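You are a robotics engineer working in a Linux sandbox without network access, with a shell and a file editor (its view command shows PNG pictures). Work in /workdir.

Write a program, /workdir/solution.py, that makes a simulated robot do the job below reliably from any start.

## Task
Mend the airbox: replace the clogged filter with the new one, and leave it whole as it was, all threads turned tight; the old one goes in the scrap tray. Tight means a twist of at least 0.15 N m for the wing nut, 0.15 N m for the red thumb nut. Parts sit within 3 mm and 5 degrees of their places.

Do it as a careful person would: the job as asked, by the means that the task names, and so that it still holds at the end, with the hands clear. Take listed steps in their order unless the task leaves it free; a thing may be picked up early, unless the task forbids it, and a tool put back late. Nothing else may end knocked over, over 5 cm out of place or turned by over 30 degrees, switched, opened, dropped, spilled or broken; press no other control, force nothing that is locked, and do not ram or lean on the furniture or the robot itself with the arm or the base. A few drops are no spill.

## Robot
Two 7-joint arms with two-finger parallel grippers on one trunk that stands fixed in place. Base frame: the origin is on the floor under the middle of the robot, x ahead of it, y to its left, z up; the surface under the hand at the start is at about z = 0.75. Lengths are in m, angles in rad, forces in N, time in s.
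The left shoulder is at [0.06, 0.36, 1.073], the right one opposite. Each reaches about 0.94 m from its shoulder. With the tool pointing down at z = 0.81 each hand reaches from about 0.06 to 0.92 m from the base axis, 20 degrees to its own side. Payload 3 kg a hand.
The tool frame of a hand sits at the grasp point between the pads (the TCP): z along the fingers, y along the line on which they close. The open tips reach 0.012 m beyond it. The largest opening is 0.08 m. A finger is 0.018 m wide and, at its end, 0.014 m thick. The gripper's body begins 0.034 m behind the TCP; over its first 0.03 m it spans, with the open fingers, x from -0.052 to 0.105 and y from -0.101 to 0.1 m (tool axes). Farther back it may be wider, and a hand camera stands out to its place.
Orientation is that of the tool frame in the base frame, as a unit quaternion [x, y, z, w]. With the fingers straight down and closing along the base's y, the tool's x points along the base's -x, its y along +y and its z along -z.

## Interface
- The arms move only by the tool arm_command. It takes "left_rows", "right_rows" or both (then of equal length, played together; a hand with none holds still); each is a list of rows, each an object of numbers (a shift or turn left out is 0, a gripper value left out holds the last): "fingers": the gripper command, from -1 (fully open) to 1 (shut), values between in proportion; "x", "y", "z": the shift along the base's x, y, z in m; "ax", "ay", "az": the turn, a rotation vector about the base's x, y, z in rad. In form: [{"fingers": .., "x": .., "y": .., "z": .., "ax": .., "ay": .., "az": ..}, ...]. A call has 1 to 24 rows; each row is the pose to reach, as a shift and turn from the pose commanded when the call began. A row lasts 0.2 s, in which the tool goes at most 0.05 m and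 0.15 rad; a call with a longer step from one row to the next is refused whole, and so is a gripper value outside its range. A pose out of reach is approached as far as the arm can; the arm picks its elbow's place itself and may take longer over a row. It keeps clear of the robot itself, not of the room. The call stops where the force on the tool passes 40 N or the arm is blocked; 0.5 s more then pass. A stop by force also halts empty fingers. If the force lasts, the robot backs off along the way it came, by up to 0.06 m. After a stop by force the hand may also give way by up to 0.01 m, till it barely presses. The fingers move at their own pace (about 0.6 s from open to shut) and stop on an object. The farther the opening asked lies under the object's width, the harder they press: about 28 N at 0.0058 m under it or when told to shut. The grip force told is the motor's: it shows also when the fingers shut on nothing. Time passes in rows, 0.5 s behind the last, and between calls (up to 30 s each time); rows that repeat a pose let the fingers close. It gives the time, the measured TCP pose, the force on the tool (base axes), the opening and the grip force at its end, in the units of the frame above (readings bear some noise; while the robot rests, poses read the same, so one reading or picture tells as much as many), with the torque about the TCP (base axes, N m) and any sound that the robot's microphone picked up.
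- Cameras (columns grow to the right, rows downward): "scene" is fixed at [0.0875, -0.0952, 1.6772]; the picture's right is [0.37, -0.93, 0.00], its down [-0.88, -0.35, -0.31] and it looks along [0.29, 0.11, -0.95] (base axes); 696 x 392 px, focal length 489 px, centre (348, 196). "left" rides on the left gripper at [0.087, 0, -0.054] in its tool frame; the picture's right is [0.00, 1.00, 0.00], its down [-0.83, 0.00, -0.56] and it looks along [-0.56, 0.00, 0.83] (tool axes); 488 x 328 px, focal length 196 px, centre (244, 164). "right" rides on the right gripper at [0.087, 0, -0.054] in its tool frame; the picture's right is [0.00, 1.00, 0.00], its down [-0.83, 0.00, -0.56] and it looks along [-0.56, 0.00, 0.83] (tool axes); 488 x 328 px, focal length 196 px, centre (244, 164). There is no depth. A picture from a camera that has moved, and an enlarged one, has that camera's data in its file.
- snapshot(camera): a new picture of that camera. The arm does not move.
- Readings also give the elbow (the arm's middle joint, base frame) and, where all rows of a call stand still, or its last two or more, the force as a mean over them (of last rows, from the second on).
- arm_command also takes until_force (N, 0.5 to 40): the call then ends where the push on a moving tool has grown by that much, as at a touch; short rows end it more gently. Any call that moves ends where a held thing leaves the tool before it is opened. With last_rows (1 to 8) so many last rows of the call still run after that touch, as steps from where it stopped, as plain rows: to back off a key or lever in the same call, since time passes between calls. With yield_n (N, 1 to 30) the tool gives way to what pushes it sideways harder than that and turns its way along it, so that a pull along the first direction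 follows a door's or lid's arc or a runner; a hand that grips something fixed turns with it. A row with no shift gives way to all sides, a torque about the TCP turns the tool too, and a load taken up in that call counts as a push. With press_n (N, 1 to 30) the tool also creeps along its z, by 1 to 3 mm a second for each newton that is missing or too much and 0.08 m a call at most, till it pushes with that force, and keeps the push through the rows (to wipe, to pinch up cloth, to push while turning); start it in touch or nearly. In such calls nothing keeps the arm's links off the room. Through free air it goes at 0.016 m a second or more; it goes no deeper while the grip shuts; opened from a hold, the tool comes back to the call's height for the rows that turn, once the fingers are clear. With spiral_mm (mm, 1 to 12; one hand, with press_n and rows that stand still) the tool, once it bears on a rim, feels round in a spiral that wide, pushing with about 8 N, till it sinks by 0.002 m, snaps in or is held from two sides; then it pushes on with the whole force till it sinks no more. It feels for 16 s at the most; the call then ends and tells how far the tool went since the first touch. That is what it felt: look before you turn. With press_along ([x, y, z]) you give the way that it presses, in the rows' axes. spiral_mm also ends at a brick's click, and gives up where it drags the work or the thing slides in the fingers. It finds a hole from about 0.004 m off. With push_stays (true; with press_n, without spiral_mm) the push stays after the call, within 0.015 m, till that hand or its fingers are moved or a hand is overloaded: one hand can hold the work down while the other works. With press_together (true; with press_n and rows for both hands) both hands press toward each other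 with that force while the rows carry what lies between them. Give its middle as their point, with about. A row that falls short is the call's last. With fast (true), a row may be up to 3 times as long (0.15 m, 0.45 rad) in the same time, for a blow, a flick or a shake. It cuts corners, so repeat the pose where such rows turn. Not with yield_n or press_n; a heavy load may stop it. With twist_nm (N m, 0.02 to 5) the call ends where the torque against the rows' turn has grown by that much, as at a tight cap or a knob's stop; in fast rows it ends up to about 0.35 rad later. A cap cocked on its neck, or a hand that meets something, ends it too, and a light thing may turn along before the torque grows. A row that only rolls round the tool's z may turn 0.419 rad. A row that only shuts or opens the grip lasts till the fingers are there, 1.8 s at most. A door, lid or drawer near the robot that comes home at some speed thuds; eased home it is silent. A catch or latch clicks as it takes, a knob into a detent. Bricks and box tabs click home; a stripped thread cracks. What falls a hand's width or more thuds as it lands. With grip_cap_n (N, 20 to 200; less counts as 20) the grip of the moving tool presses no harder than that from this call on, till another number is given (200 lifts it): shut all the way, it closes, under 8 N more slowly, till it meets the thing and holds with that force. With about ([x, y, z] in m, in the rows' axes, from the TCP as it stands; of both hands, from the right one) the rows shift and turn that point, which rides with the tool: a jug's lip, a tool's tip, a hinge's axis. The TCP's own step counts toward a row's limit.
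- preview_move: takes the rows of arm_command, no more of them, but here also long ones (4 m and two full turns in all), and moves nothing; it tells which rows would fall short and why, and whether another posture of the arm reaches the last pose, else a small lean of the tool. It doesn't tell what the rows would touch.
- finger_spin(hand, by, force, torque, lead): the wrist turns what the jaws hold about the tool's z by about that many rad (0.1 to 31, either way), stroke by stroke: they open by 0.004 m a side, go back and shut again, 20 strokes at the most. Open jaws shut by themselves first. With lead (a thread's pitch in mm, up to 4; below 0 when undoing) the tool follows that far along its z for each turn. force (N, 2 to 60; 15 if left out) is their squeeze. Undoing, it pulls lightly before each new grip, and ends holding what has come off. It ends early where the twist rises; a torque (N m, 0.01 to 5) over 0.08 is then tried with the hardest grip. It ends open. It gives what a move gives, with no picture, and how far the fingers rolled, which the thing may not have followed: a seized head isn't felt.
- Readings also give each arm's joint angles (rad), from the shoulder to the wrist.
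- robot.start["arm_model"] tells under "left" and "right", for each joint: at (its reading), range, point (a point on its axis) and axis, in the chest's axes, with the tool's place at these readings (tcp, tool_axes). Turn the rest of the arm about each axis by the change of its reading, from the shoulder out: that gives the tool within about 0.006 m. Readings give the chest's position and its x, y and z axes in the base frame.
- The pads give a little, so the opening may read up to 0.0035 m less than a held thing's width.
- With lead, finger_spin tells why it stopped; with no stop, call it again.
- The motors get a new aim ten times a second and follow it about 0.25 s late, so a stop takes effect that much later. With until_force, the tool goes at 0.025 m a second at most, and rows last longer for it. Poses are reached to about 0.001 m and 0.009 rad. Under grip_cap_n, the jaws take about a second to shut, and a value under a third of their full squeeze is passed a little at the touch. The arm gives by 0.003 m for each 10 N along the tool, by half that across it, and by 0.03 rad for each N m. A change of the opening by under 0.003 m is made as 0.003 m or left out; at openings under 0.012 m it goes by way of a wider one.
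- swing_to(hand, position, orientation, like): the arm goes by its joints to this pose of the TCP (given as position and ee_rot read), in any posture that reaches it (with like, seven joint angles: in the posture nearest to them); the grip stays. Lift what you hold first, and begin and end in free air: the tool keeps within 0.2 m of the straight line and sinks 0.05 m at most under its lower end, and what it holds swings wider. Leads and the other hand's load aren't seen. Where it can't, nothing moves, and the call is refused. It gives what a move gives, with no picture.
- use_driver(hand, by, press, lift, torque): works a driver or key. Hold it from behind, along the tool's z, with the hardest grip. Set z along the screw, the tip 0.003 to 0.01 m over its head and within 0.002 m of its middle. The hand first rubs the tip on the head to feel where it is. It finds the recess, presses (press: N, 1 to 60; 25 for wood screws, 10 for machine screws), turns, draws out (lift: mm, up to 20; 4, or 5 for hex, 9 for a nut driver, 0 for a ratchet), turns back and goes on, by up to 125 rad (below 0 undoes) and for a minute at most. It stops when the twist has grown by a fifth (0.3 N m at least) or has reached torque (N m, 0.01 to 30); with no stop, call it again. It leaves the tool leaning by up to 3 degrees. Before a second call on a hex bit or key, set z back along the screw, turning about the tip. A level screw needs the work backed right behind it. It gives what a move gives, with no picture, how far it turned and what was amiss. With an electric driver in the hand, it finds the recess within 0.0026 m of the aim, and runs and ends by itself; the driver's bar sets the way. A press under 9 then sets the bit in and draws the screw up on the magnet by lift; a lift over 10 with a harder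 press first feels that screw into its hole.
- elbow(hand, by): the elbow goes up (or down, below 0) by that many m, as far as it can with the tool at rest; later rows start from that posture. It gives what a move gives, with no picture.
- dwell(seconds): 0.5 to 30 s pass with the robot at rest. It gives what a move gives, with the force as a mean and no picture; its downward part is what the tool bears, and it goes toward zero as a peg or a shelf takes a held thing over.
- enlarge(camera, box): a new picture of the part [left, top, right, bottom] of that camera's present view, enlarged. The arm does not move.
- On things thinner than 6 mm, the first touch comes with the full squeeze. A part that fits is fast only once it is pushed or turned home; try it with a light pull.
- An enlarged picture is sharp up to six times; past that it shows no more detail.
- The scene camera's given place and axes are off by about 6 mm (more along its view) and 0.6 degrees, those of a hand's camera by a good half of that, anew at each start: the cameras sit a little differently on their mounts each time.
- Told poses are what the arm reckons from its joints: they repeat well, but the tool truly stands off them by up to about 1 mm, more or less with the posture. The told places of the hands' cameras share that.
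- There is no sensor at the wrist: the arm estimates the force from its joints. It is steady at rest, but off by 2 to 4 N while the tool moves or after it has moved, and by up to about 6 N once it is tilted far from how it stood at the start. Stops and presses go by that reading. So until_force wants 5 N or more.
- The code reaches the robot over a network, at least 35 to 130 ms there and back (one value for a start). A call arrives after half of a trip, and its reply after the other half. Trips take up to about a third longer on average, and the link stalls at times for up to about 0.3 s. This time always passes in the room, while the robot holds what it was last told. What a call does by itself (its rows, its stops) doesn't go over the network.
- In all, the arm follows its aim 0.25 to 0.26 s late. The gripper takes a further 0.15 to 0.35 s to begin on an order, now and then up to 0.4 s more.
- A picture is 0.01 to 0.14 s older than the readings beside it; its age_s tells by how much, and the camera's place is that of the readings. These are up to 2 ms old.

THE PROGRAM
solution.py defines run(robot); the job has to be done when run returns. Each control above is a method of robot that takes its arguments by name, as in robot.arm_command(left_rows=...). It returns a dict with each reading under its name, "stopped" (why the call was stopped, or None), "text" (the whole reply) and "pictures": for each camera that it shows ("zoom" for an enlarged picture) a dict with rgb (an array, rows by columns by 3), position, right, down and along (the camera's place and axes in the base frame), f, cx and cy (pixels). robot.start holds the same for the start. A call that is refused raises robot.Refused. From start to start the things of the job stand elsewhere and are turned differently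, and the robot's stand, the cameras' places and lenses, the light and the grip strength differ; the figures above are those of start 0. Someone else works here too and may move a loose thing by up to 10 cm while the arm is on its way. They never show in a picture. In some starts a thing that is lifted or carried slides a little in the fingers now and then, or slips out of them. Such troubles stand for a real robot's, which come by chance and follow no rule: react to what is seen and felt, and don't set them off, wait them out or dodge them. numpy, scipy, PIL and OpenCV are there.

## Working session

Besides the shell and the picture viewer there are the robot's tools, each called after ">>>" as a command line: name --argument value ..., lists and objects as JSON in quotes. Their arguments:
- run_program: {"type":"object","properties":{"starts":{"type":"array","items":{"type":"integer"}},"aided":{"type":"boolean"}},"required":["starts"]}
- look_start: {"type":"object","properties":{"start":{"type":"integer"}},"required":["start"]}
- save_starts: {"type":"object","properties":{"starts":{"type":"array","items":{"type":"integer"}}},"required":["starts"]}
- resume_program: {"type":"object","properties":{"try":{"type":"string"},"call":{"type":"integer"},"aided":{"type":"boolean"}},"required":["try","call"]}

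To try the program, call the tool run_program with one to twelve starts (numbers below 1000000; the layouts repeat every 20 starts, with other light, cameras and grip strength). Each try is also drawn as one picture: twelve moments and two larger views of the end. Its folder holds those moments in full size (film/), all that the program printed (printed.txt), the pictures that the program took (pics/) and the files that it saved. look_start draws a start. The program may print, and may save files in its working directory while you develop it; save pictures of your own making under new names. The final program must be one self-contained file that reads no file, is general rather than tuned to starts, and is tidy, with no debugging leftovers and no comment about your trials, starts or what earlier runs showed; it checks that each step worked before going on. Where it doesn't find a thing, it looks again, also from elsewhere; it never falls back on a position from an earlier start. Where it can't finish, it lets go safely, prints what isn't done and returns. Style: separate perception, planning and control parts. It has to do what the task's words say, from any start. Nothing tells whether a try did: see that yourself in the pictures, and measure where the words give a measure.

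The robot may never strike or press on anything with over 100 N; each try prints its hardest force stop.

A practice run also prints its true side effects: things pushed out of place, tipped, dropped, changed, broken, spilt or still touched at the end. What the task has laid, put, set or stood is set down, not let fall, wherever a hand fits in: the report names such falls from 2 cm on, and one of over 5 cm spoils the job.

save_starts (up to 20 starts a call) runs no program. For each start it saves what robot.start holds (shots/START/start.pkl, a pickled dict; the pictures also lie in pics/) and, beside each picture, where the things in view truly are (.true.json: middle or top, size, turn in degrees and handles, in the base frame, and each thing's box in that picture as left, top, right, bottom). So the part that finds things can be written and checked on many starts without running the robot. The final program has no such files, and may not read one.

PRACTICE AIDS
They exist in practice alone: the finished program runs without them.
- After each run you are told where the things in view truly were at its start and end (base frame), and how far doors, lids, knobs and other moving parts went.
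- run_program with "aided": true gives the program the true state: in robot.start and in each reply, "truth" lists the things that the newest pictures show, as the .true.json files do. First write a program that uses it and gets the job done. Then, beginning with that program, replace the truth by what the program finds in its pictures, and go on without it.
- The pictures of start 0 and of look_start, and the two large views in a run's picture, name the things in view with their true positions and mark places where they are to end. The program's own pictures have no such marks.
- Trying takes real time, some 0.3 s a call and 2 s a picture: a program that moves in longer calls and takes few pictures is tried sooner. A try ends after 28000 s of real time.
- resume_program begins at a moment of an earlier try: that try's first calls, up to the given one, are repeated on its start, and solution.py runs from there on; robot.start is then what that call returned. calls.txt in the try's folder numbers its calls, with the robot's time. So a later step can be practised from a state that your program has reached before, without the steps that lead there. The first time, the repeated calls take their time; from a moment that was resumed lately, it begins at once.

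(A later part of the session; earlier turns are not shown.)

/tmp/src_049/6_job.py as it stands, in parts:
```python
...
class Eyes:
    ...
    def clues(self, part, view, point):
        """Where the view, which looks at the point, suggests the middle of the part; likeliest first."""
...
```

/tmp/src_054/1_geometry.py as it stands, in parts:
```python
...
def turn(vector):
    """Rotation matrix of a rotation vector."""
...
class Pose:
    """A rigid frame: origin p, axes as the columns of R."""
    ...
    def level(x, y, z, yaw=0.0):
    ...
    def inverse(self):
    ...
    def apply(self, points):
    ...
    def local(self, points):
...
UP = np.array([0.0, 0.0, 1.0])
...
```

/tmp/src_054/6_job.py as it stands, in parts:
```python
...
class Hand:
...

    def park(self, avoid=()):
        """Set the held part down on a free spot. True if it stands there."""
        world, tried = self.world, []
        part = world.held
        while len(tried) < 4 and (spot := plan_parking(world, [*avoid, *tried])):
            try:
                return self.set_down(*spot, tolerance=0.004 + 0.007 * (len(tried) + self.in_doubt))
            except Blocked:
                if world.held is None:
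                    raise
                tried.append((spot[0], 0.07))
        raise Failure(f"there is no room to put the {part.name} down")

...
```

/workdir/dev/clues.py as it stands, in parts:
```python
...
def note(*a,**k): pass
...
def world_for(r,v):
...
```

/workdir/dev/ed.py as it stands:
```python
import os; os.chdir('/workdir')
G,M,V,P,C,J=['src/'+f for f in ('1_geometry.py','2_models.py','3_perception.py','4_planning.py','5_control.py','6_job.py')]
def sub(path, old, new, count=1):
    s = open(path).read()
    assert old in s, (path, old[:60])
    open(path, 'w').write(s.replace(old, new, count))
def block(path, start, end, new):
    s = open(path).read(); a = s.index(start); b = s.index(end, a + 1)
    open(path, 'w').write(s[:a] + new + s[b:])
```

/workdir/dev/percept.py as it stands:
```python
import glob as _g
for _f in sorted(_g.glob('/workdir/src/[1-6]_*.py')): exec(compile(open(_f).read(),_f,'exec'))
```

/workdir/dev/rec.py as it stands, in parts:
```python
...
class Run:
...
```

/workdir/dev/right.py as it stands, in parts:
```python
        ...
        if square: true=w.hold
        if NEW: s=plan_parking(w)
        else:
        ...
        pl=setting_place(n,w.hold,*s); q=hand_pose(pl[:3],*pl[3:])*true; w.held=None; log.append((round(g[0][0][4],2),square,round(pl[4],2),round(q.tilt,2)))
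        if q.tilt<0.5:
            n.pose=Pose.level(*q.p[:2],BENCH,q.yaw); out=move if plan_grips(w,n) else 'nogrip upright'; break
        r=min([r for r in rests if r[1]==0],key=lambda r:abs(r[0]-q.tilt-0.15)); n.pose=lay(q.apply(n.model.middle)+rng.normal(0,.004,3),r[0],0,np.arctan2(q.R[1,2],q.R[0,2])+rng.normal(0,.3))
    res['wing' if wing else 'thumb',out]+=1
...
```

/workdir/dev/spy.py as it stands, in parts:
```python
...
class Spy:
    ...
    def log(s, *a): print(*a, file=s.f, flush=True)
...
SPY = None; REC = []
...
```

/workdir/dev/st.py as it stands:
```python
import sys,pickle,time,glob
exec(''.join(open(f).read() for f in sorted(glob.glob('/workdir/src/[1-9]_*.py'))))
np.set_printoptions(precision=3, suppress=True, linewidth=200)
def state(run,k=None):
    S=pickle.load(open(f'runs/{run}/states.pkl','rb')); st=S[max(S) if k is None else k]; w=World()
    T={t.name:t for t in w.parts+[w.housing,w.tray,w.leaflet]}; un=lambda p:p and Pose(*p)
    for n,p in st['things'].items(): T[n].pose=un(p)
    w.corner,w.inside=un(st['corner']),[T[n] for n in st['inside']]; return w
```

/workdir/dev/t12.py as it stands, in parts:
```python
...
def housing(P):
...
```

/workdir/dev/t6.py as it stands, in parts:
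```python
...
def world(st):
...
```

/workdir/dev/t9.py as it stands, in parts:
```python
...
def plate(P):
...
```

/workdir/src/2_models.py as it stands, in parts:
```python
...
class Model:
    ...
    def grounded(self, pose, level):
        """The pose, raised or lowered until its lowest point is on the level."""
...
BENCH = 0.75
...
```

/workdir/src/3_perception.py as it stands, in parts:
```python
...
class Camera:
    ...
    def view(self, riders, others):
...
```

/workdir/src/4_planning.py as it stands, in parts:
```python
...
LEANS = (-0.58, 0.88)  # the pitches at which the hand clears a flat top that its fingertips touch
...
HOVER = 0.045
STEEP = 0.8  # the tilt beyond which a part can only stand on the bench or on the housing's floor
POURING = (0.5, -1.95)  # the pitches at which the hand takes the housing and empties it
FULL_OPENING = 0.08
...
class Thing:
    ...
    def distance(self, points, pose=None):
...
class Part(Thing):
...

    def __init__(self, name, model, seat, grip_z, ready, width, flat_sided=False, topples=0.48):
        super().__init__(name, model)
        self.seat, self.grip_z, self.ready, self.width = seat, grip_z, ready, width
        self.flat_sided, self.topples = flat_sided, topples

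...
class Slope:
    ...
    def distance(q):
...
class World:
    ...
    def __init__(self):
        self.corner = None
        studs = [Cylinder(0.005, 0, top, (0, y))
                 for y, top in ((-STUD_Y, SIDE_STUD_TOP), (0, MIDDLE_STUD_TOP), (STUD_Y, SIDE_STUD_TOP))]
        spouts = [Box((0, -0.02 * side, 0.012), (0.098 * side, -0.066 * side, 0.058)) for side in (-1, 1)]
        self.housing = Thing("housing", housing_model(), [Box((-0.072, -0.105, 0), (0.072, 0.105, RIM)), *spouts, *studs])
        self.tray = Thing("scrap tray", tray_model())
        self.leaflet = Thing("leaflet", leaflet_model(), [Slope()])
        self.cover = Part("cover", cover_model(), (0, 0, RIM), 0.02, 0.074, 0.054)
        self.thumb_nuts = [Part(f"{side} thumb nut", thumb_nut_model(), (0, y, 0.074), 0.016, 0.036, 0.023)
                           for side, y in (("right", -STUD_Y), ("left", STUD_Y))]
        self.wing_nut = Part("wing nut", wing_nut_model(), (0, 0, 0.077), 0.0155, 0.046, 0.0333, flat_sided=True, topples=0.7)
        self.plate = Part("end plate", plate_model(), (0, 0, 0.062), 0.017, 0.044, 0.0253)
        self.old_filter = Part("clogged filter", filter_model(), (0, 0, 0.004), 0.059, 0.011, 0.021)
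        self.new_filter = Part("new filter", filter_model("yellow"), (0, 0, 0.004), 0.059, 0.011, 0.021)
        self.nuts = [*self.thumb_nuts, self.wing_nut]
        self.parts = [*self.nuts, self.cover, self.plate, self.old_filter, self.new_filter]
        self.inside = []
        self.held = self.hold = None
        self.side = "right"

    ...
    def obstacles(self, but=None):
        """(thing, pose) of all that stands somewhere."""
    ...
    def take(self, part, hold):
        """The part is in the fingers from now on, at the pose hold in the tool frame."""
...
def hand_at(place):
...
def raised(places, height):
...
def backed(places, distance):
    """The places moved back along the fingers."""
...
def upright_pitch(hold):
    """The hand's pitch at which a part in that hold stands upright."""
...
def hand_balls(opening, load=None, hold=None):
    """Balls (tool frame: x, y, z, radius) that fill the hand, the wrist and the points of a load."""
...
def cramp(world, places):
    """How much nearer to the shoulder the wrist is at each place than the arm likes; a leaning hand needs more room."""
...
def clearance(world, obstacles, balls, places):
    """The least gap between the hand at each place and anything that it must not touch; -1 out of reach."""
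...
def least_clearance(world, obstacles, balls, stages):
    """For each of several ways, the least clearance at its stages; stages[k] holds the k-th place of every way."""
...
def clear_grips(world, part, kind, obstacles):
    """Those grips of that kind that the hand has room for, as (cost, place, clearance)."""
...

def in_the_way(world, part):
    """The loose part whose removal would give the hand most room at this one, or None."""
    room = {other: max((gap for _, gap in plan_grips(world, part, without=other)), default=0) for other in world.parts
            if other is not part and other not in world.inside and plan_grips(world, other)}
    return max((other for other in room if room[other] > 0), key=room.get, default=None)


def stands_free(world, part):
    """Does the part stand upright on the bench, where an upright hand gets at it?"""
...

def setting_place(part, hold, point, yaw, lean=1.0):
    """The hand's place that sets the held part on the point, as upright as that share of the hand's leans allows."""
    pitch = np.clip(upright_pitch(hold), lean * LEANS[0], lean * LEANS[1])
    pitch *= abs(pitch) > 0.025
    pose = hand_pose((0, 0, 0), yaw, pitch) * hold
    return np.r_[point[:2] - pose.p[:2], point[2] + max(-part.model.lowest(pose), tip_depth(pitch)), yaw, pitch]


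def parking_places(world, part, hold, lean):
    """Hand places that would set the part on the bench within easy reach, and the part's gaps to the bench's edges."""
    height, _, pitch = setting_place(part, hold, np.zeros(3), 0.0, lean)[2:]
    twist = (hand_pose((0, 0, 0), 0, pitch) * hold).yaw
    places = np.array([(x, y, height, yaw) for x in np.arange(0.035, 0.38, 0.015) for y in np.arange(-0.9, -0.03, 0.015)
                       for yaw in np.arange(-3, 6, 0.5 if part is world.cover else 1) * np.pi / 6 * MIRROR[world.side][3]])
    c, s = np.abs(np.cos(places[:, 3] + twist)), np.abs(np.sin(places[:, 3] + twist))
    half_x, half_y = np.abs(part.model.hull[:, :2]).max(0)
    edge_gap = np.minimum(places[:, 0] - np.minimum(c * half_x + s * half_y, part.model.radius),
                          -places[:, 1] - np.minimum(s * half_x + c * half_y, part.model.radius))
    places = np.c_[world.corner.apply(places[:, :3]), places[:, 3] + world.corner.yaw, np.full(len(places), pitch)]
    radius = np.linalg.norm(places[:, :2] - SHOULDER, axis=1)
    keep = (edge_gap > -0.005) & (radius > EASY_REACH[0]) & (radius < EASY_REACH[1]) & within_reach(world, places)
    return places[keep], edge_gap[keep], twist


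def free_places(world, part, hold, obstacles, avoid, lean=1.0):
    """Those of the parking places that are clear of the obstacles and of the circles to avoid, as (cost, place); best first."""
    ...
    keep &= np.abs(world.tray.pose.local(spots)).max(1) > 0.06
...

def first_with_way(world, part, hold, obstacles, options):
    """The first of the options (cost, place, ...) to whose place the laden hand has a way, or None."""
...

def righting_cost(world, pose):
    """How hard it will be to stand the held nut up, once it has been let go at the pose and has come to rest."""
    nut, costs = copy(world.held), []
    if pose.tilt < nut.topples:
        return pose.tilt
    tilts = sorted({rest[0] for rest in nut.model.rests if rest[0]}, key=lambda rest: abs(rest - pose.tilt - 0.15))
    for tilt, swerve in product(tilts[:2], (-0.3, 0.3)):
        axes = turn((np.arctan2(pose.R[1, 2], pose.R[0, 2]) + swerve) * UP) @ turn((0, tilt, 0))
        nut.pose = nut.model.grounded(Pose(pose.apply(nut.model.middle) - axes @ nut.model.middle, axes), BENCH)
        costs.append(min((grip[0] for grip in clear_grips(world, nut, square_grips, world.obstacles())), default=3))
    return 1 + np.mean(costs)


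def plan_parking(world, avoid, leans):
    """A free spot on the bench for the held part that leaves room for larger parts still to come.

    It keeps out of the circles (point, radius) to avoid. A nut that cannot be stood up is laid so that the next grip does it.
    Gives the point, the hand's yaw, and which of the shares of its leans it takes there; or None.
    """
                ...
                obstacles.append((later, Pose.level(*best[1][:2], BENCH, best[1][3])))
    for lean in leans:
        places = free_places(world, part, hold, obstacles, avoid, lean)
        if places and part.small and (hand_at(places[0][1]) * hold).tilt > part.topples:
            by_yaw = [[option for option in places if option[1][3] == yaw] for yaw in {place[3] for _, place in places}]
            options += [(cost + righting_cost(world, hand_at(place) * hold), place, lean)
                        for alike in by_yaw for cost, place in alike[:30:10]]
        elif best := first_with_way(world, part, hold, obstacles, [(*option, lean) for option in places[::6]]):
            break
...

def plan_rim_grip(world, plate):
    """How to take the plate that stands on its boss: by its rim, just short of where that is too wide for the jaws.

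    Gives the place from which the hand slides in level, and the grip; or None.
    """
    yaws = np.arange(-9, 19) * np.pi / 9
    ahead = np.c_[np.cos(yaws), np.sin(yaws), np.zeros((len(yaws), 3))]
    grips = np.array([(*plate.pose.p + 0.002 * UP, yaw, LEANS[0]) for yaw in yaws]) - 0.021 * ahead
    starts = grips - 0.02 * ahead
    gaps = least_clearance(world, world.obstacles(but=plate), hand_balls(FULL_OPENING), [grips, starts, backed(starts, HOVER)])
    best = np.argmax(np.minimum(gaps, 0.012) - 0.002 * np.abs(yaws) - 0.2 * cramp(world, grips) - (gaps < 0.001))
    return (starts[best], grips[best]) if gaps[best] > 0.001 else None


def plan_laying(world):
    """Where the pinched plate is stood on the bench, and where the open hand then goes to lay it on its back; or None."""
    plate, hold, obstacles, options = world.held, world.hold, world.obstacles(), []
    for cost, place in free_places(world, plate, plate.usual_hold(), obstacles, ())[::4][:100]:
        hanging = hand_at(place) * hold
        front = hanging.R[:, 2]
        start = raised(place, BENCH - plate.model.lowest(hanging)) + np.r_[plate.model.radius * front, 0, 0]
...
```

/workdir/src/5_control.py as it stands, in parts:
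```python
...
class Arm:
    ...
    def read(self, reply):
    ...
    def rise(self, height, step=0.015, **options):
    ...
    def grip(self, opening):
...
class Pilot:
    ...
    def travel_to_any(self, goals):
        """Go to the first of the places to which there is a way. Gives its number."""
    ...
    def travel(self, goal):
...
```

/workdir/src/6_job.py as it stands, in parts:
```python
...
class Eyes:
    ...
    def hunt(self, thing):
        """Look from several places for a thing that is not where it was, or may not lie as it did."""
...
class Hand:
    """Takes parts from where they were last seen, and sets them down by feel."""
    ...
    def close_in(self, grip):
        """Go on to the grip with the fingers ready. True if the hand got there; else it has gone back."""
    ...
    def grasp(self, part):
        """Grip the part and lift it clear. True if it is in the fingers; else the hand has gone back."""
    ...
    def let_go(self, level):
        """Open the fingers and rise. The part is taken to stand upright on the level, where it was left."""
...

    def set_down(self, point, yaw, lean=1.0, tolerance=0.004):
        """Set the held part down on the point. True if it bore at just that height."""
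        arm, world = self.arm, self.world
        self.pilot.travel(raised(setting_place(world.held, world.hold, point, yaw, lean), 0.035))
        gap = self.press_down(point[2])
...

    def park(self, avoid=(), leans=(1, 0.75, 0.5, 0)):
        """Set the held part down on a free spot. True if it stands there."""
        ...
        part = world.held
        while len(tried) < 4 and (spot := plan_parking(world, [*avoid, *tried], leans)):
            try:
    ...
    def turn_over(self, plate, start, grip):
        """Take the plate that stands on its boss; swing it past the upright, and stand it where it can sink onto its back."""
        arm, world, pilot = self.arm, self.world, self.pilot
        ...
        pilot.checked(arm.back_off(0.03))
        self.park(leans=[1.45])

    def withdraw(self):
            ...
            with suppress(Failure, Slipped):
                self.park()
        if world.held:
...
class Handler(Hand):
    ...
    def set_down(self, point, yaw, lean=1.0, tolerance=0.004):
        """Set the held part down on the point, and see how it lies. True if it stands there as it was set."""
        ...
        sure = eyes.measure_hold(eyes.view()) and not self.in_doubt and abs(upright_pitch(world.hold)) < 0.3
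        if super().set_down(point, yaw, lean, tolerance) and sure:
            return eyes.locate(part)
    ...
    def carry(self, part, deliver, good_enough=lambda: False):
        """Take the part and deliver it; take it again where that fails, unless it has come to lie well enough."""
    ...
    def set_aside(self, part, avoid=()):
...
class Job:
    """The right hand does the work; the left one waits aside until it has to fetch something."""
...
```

```bash
cd /workdir && cat > /tmp/t2.py <<'EOF'
import sys; sys.path.insert(0,'/workdir/dev'); sys.argv=sys.argv[:1]
exec(open('/workdir/dev/clues.py').read().split('for run,name in')[0])
r=Run('054_start128'); v=r.view(290); w=world_for(r,v); part=w.plate; w.inside=[p for p in w.inside if p is not part]
part.pose=Pose((0.5949,0.0814,0.7659),turn((0,np.pi,0))); w.wing_nut.pose=Pose.level(.57,.127,.75,0.28)
print(w.tray.pose.p,w.leaflet.pose.p,w.housing.pose.p)
np.set_printoptions(precision=3,suppress=True,linewidth=220)
yaws=np.arange(-9,19)*np.pi/9; ahead=np.c_[np.cos(yaws),np.sin(yaws),np.zeros((len(yaws),3))]
for pitch in (-.58,0,.88):
    grips=np.array([(*part.pose.p+.002*UP,y,pitch) for y in yaws])-0.021*ahead*(1 if pitch<=0 else -1)
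    print(pitch,(clearance(w,w.obstacles(part),hand_balls(.08),grips)*1000).round().astype(int))
    for t,p in w.obstacles(part):
        g=clearance(w,[(t,p)],hand_balls(.08),grips)
        if ((g<0.002)&(g>-1)).any(): print('  ',t.name,(g*1000).round().astype(int))
EOF
python3 /tmp/t2.py
```

```text
[0.4791 0.1344 0.75  ] [ 0.7819 -0.1919  0.75  ] [ 0.4888 -0.1156  0.75  ]
-0.58 [-1000 -1000 -1000 -1000 -1000 -1000 -1000 -1000 -1000 -1000    -7 -1000   -31   -22   -10   -10   -17    -8 -1000 -1000 -1000 -1000 -1000 -1000 -1000 -1000 -1000 -1000]
   housing [-1000 -1000 -1000 -1000 -1000 -1000 -1000 -1000 -1000 -1000    -7 -1000   -31   -22   -10   -10    -1     5 -1000 -1000 -1000 -1000 -1000 -1000 -1000 -1000 -1000 -1000]
   scrap tray [-1000 -1000 -1000 -1000 -1000 -1000 -1000 -1000 -1000 -1000    -7 -1000   -11     4    16    16    16    16 -1000 -1000 -1000 -1000 -1000 -1000 -1000 -1000 -1000 -1000]
   leaflet [-1000 -1000 -1000 -1000 -1000 -1000 -1000 -1000 -1000 -1000    16 -1000    16    14    12     2   -17    -8 -1000 -1000 -1000 -1000 -1000 -1000 -1000 -1000 -1000 -1000]
   wing nut [-1000 -1000 -1000 -1000 -1000 -1000 -1000 -1000 -1000 -1000    -1 -1000    16    16    16    16    16    16 -1000 -1000 -1000 -1000 -1000 -1000 -1000 -1000 -1000 -1000]
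0 [-1000 -1000 -1000 -1000 -1000 -1000    -3     3     5    -3    -2   -11   -11    -5    19     1    -2     6     2    13    -2 -1000 -1000 -1000 -1000 -1000 -1000 -1000]
   housing [-1000 -1000 -1000 -1000 -1000 -1000    18     3     5    -2     5     6    -6    -5    19     1    -2     6     2    24    50 -1000 -1000 -1000 -1000 -1000 -1000 -1000]
   scrap tray [-1000 -1000 -1000 -1000 -1000 -1000    -3    16    22    16    -2   -11   -11     2    20    29    37    38    39    26    18 -1000 -1000 -1000 -1000 -1000 -1000 -1000]
   wing nut [-1000 -1000 -1000 -1000 -1000 -1000    36    24     7    -3     0    15    28    39    44    43    43    41    29    13    -2 -1000 -1000 -1000 -1000 -1000 -1000 -1000]
0.88 [-1000 -1000 -1000 -1000 -1000   -31   -10   -44 -1000 -1000 -1000 -1000 -1000 -1000 -1000    -9    -1    -1   -11 -1000 -1000 -1000 -1000 -1000 -1000 -1000 -1000 -1000]
   housing [-1000 -1000 -1000 -1000 -1000   -31   -10    -5 -1000 -1000 -1000 -1000 -1000 -1000 -1000    23    23    13   -11 -1000 -1000 -1000 -1000 -1000 -1000 -1000 -1000 -1000]
   scrap tray [-1000 -1000 -1000 -1000 -1000    21    23    23 -1000 -1000 -1000 -1000 -1000 -1000 -1000    -9    -1    -1    -7 -1000 -1000 -1000 -1000 -1000 -1000 -1000 -1000 -1000]
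   leaflet [-1000 -1000 -1000 -1000 -1000   -10    -6   -44 -1000 -1000 -1000 -1000 -1000 -1000 -1000    23    23    23    23 -1000 -1000 -1000 -1000 -1000 -1000 -1000 -1000 -1000]
   wing nut [-1000 -1000 -1000 -1000 -1000    23    23    23 -1000 -1000 -1000 -1000 -1000 -1000 -1000     4     7     6    -5 -1000 -1000 -1000 -1000 -1000 -1000 -1000 -1000 -1000]
```

```bash
cd /workdir && cat > /tmp/e3.py <<'EOF'
import sys; sys.path.insert(0,'/workdir/dev')
from ed import *
block(P,"def plan_rim_grip(","def plan_laying(","")
sub(P,'''def in_the_way(world, part):''','''def plan_rim_grip(world, plate):
    """How to take the plate that stands on its boss: by its rim, just short of where that is too wide for the jaws.

    Only a leaning hand can then swing it past the upright; an upright one fetches it into the open.
    Gives the place from which the hand slides in level, and the grip; or None.
    """
    yaws = np.arange(-9, 19) * np.pi / 9
    ahead = np.c_[np.cos(yaws), np.sin(yaws), np.zeros((len(yaws), 3))]
    for pitch, short in ((LEANS[0], 0.021), (0.0, 0.017)):
        grips = np.array([(*plate.pose.p + 0.002 * UP, yaw, pitch) for yaw in yaws]) - short * ahead
        starts = grips - 0.015 * ahead
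        gaps = least_clearance(world, world.obstacles(but=plate), hand_balls(FULL_OPENING),
                               [grips, starts, backed(starts, HOVER)])
        best = np.argmax(np.minimum(gaps, 0.012) - 0.002 * np.abs(yaws) - 0.2 * cramp(world, grips) - (gaps < 0.001))
        if gaps[best] > 0.001:
            return starts[best], grips[best]
    return None


def in_the_way(world, part):''')
sub(P,"flat_sided=False, topples=0.48):","flat_sided=False, topples=1.35):")
sub(P,"0.016, 0.036, 0.023)\n","0.016, 0.036, 0.023, topples=0.48)\n")
block(P,"def righting_cost(","def plan_parking(",'''def righting_cost(world, pose):
    """How hard it will be to stand the held part up, once it has been let go at the pose and has come to rest."""
    part, costs = copy(world.held), []
    if pose.tilt < part.topples:
        return pose.tilt
    if not part.small:
        part.pose = part.model.grounded(pose, BENCH)
        rim_grip = plan_rim_grip(world, part)
        return 1 if rim_grip and rim_grip[1][4] else 4
    tilts = sorted({rest[0] for rest in part.model.rests if rest[0]}, key=lambda rest: abs(rest - pose.tilt - 0.15))
    for tilt, swerve in product(tilts[:2], (-0.3, 0.3)):
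        axes = turn((np.arctan2(pose.R[1, 2], pose.R[0, 2]) + swerve) * UP) @ turn((0, tilt, 0))
        part.pose = part.model.grounded(Pose(pose.apply(part.model.middle) - axes @ part.model.middle, axes), BENCH)
        costs.append(min((grip[0] for grip in clear_grips(world, part, square_grips, world.obstacles())), default=3))
    return 1 + np.mean(costs)


''')
sub(P,"        if places and part.small and (hand_at","        if places and (hand_at")
sub(P,"A nut that cannot be stood up is laid so","What cannot be stood up is laid so")
sub(J,"self.park(leans=[1.45])","self.park(leans=[1.45 * (grip[4] != 0)])")
sub(J,'''"""Take the plate that stands on its boss; swing it past the upright, and stand it where it can sink onto its back."""''','''"""Take the plate that stands on its boss to a free spot; after a leaning grip it is left to sink onto its back."""''')
EOF
python3 /tmp/e3.py; python3 dev/final.py | tail -1
cat > dev/flip.py <<'EOF'
# kinematic benchmark of turning an inverted plate: python3 dev/flip.py seed n
import sys; sys.path.insert(0,'/workdir/dev')
from st import *
from collections import Counter
rng=np.random.default_rng(int(sys.argv[1])); res=Counter(); t0=time.time()
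runs=sorted(glob.glob('runs/040_start*'))+[d for d in sorted(glob.glob('runs/035_start*')) if int(d[14:])>=92]
for it in range(int(sys.argv[2])):
    d=runs[rng.integers(len(runs))][5:]; w=state(d,int(rng.choice([5,8]))); n=w.plate
    if n in w.inside: w.inside.remove(n)
    n.pose=None
    while True:
        p=w.housing.pose.apply((rng.uniform(-.14,.2),rng.uniform(-.3,.3),0.014)); x,y,_=w.corner.local(p)
        if x>0.02 and y<-0.02 and min(t.distance(p,q) for t,q in w.obstacles())>0.042: break
    n.pose=Pose(np.r_[p[:2],BENCH+.015],turn((0,np.pi,0))); out='stuck'
    for move in range(1,4):
        g=plan_rim_grip(w,n)
        if not g: out='nogrip'+str(move); break
        w.take(n,hand_at(g[1]).inverse()*n.pose); s=plan_parking(w,(),[1.45*(g[1][4]!=0)])
        if s is None: out='noroom'+str(move); break
        q=hand_at(setting_place(n,w.hold,*s))*w.hold; w.held=None
        if q.tilt<1.35: out=move; break
        n.pose=q
    res[out]+=1
print(res,'%.0f s'%(time.time()-t0))
EOF
python3 - <<'EOF'
import re
s=open('/workdir/dev/right.py').read()
s=s.replace("if NEW: s=plan_parking(w)","if NEW: s=plan_parking(w,(),(1,.75,.5,0))").replace("if q.tilt<0.5:","if q.tilt<n.topples+.02:")
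s=s.replace("r=min([r for r in rests if r[1]==0],key=lambda r:abs(r[0]-q.tilt-0.15));","r=min([r for r in rests if r[1]==0],key=lambda r:abs(r[0]-q.tilt-0.15)) if not wing else (np.pi/2 if abs(q.tilt-1.57)<.08 or rng.random()<.2 else 2.16,);")
open('/workdir/dev/right.py','w').write(s)
EOF
(timeout 550 python3 dev/flip.py 1 40 > /tmp/o1 2>&1 &  timeout 550 python3 dev/right.py 1 50 v > /tmp/o2 2>&1; wait); cat /tmp/o1 /tmp/o2
```

```text
2563 lines; longest 128
Counter({'nogrip1': 13, 2: 13, 1: 11, 'noroom1': 1, 'nogrip2': 1, 'noroom2': 1}) 14 s
035_start96 wing nut [(0.6, 0.0, -0.0, 1.37), (-0.2, 1.0, 0.0, 1.96), (-0.2, 1.0, 0.0, 1.96), (0.4, 1.0, -0.0, 1.76), (0.88, 1.0, -0.0, 1.28), (0.88, 1.0, -0.0, 1.28), (-0.4, 1.0, 0.0, 1.76), (0.0, 1.0, 0.0, 2.16)]
040_start109 wing nut [(0.4, 1.0, 0.0, 1.97), (-0.2, 1.0, 0.0, 1.96), (0.0, 1.0, 0.0, 2.16), (-0.2, 1.0, 0.0, 1.96), (-0.2, 1.0, 0.0, 1.96), (0.0, 1.0, 0.0, 2.16), (-0.2, 1.0, 0.0, 1.96), (0.0, 1.0, 0.0, 2.16)]
thumb [('1', 7), ('2', 15), ('3', 1), ('5', 1), ('nogrip', 6)]
wing [('1', 3), ('2', 5), ('3', 6), ('4', 1), ('6', 1), ('7', 1), ('nogrip', 1), ('stuck', 2)]
491 s
```

```bash
cd /workdir && cat > /tmp/e4.py <<'EOF'
import sys; sys.path.insert(0,'/workdir/dev')
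from ed import *
sub(P,'''def setting_place(part, hold, point, yaw, lean=1.0):
    """The hand's place that sets the held part on the point, as upright as that share of the hand's leans allows."""
    pitch = np.clip(upright_pitch(hold), lean * LEANS[0], lean * LEANS[1])
''','''def setting_place(part, hold, point, yaw, leans=LEANS):
    """The hand's place that sets the held part on the point, as upright as that range of the hand's pitch allows."""
    pitch = np.clip(upright_pitch(hold), *leans)
''')
sub(P,'''def parking_places(world, part, hold, lean):''','''def setting_leans(part, hold):
    """The ranges of the hand's pitch to try for setting the held part down, best first.

    The last one lays a nut squarely on its side, from where it is stood up most easily.
    """
    upright = upright_pitch(hold)
    if not part.small and abs(upright) > 2:
        return [(OVERTURNING, OVERTURNING) if 0 < upright < OVERTURNING + part.topples else (0, 0)]
    on_side = upright - np.copysign(1.55, upright)
    return ([np.multiply(LEANS, share) for share in (1, 0.75, 0.5, 0)]
            + [(on_side, on_side)] * bool(part.small and LEANS[0] < on_side < LEANS[1]))


def parking_places(world, part, hold, leans):''')
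sub(P,"np.zeros(3), 0.0, lean)[2:]","np.zeros(3), 0.0, leans)[2:]")
sub(P,"obstacles, avoid, lean=1.0):","obstacles, avoid, leans=LEANS):")
sub(P,"parking_places(world, part, hold, lean)\n","parking_places(world, part, hold, leans)\n")
sub(P,"def plan_parking(world, avoid, leans):","def plan_parking(world, avoid):")
sub(P,"Gives the point, the hand's yaw, and which of the shares of its leans it takes there; or None.","Gives the point, and the hand's yaw and range of pitch there; or None.")
sub(P,'''    for lean in leans:
        places = free_places(world, part, hold, obstacles, avoid, lean)''','''    for leans in setting_leans(part, hold):
        places = free_places(world, part, hold, obstacles, avoid, leans)''')
sub(P,"* hold), place, lean)","* hold), place, leans)")
sub(P,"[(*option, lean) for option","[(*option, leans) for option")
sub(P,"product(tilts[:2], (-0.3, 0.3))","product(tilts[:1 + (abs(tilts[0] - pose.tilt) > 0.07)], (-0.12, 0.12))")
sub(P,"POURING = ","OVERTURNING = 1.28  # the pitch at which the hand stands the plate on its rim to turn it over\nPOURING = ")
sub(J,"    def park(self, avoid=(), leans=(1, 0.75, 0.5, 0)):","    def park(self, avoid=()):")
sub(J,"plan_parking(world, [*avoid, *tried], leans)","plan_parking(world, [*avoid, *tried])")
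sub(J,"self.park(leans=[1.45 * (grip[4] != 0)])","self.park()")
s=open(J).read(); s=s.replace("yaw, lean=1.0, tolerance","yaw, leans=LEANS, tolerance").replace("point, yaw, lean)","point, yaw, leans)").replace("point, yaw, lean, tolerance","point, yaw, leans, tolerance"); open(J,'w').write(s)
EOF
python3 /tmp/e4.py; python3 dev/final.py | tail -3; grep -n "lean\b" src/4_planning.py src/6_job.py | cut -c1-140
sed -i 's/plan_parking(w,(),(1,.75,.5,0))/plan_parking(w,())/; s/rng.normal(0,.3))/rng.normal(0,.1))/' dev/right.py; sed -i 's/plan_parking(w,(),\[1.45\*(g\[1\]\[4\]!=0)\])/plan_parking(w,())/' dev/flip.py
(timeout 570 python3 dev/right.py 2 45 v > /tmp/o1 2>&1 &  timeout 570 python3 dev/right.py 1 45 v > /tmp/o2 2>&1; wait); cat /tmp/o1 /tmp/o2
```

```text
never used: []
undefined: []
2577 lines; longest 128
src/4_planning.py:405:            lean = wrap(pitch - tilt)
src/4_planning.py:406:            left_over = abs(lean - np.clip(lean, *LEANS))
src/4_planning.py:407:            if abs(lean) < 0.3 if part.spread else left_over == 0 or part.small:
src/4_planning.py:408:                cost = 0.3 * abs(lean) + left_over + 0.5 * (left_over > part.topples) + 0.1 * (twist > 0.1) + 0.02 * t
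src/4_planning.py:627:    The hand ends pointing across the arm, the only way in which it can lean that far.
src/6_job.py:711:                going = arm.regrip(nut.ready, point, start, sweep, lean=4)
src/6_job.py:771:        for lean in (8, 7, 6, 5, 4, 3, 3):
src/6_job.py:772:            arm.twist_through([-0.08] * 2, lean)
thumb [('1', 14), ('2', 18)]
wing [('2', 11), ('3', 1), ('nogrip', 1)]
332 s
thumb [('1', 8), ('2', 20), ('nogrip', 1)]
wing [('1', 2), ('2', 12), ('nogrip', 2)]
418 s
```

```bash
cd /workdir && cat > dev/x_right.py <<'EOF'

# ---- dev only: lay nuts on their sides and the plate on its boss, and stand them up again
def trial(job, k):
    w, h = job.world, job.handler; arm = h.arm; rng = np.random.default_rng(int(abs(w.corner.p[0]) * 1e6) + k)
    part = w.wing_nut if k % 3 != 2 else w.thumb_nuts[k % 2]
    SPY.log('TRIAL', k, part.name)
    def throw():
        pitch = float(rng.choice([0.88, 0.88, -0.58]))
        places = free_places(w, part, w.hold, w.obstacles(), (), (pitch, pitch))
        places = [p for p in places if w.corner.local(p[1][:3])[0] > 0.1 and w.corner.local(p[1][:3])[1] < -0.1] or free_places(w, part, w.hold, w.obstacles(), ())[:200]
        rng.shuffle(places); best = first_with_way(w, part, w.hold, w.obstacles(), places)
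        h.pilot.travel(raised(best[1], 0.045)); arm.rise(rng.uniform(-0.02, 0.02)); h.let_go(BENCH); note('THROWN', part, peek=True); h.eyes.hunt(part); return True
    h.carry(part, throw); t = SPY.t
    if not stands_free(w, part): h.set_aside(part)
    note('RESULT', part, int(SPY.t - t), peek=True)
def invert(job):
    w, h = job.world, job.handler; arm, part = h.arm, w.plate
    SPY.log('TRIAL plate')
    for _ in range(2):
        grips = sorted([g for g in clear_grips(w, part, square_grips, w.obstacles(part)) if g[1][4] == LEANS[0]], key=lambda g: g[0])
        if grips: break
        h.set_aside(part, [(part.middle, 0.15)])
    else: return SPY.log('no leaning grip')
    arm.grip(part.ready); grip = grips[h.pilot.travel_to_any([backed(g[1], HOVER) for g in grips[:6]])][1]
    if not (h.close_in(grip) and h.grasp(part)): return SPY.log('no grasp')
    best = first_with_way(w, part, w.hold, w.obstacles(), free_places(w, part, w.hold, w.obstacles(), (), (1.28, 1.28))[::3])
    if not best: h.park(); return SPY.log('no room')
    Hand.set_down(h, np.r_[hand_at(best[1]).apply(w.hold.p)[:2], BENCH], best[1][3], (1.28, 1.28), 0.02)
    note('THROWN', part, peek=True); h.eyes.hunt(part); t = SPY.t
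    if not stands_free(w, part): h.set_aside(part)
    note('RESULT', part, int(SPY.t - t), peek=True)
def guarded(f, job, *a):
    try: f(job, *a)
    except (Failure, Slipped) as e:
        SPY.log('FAILED', repr(e), traceback.format_exc()[-600:])
        if job.world.held: raise
_steps = Job.steps
Job.steps = lambda s: _steps(s)[:5] + [('trial', partial(guarded, trial, s, k)) for k in range(4)] + _steps(s)[5:6] + [('trial', partial(guarded, invert, s))] + [('trial', partial(guarded, trial, s, k)) for k in (4, 5)]
EOF
sh dev/build.sh dev/x_right.py; cat dev/build.sh; rm -rf /tmp/src_055; cp -r src /tmp/src_055
```

```text
cd /workdir; cat src/[1-9]_*.py dev/spy.py $1 > solution.py; python3 -c "import solution"
```

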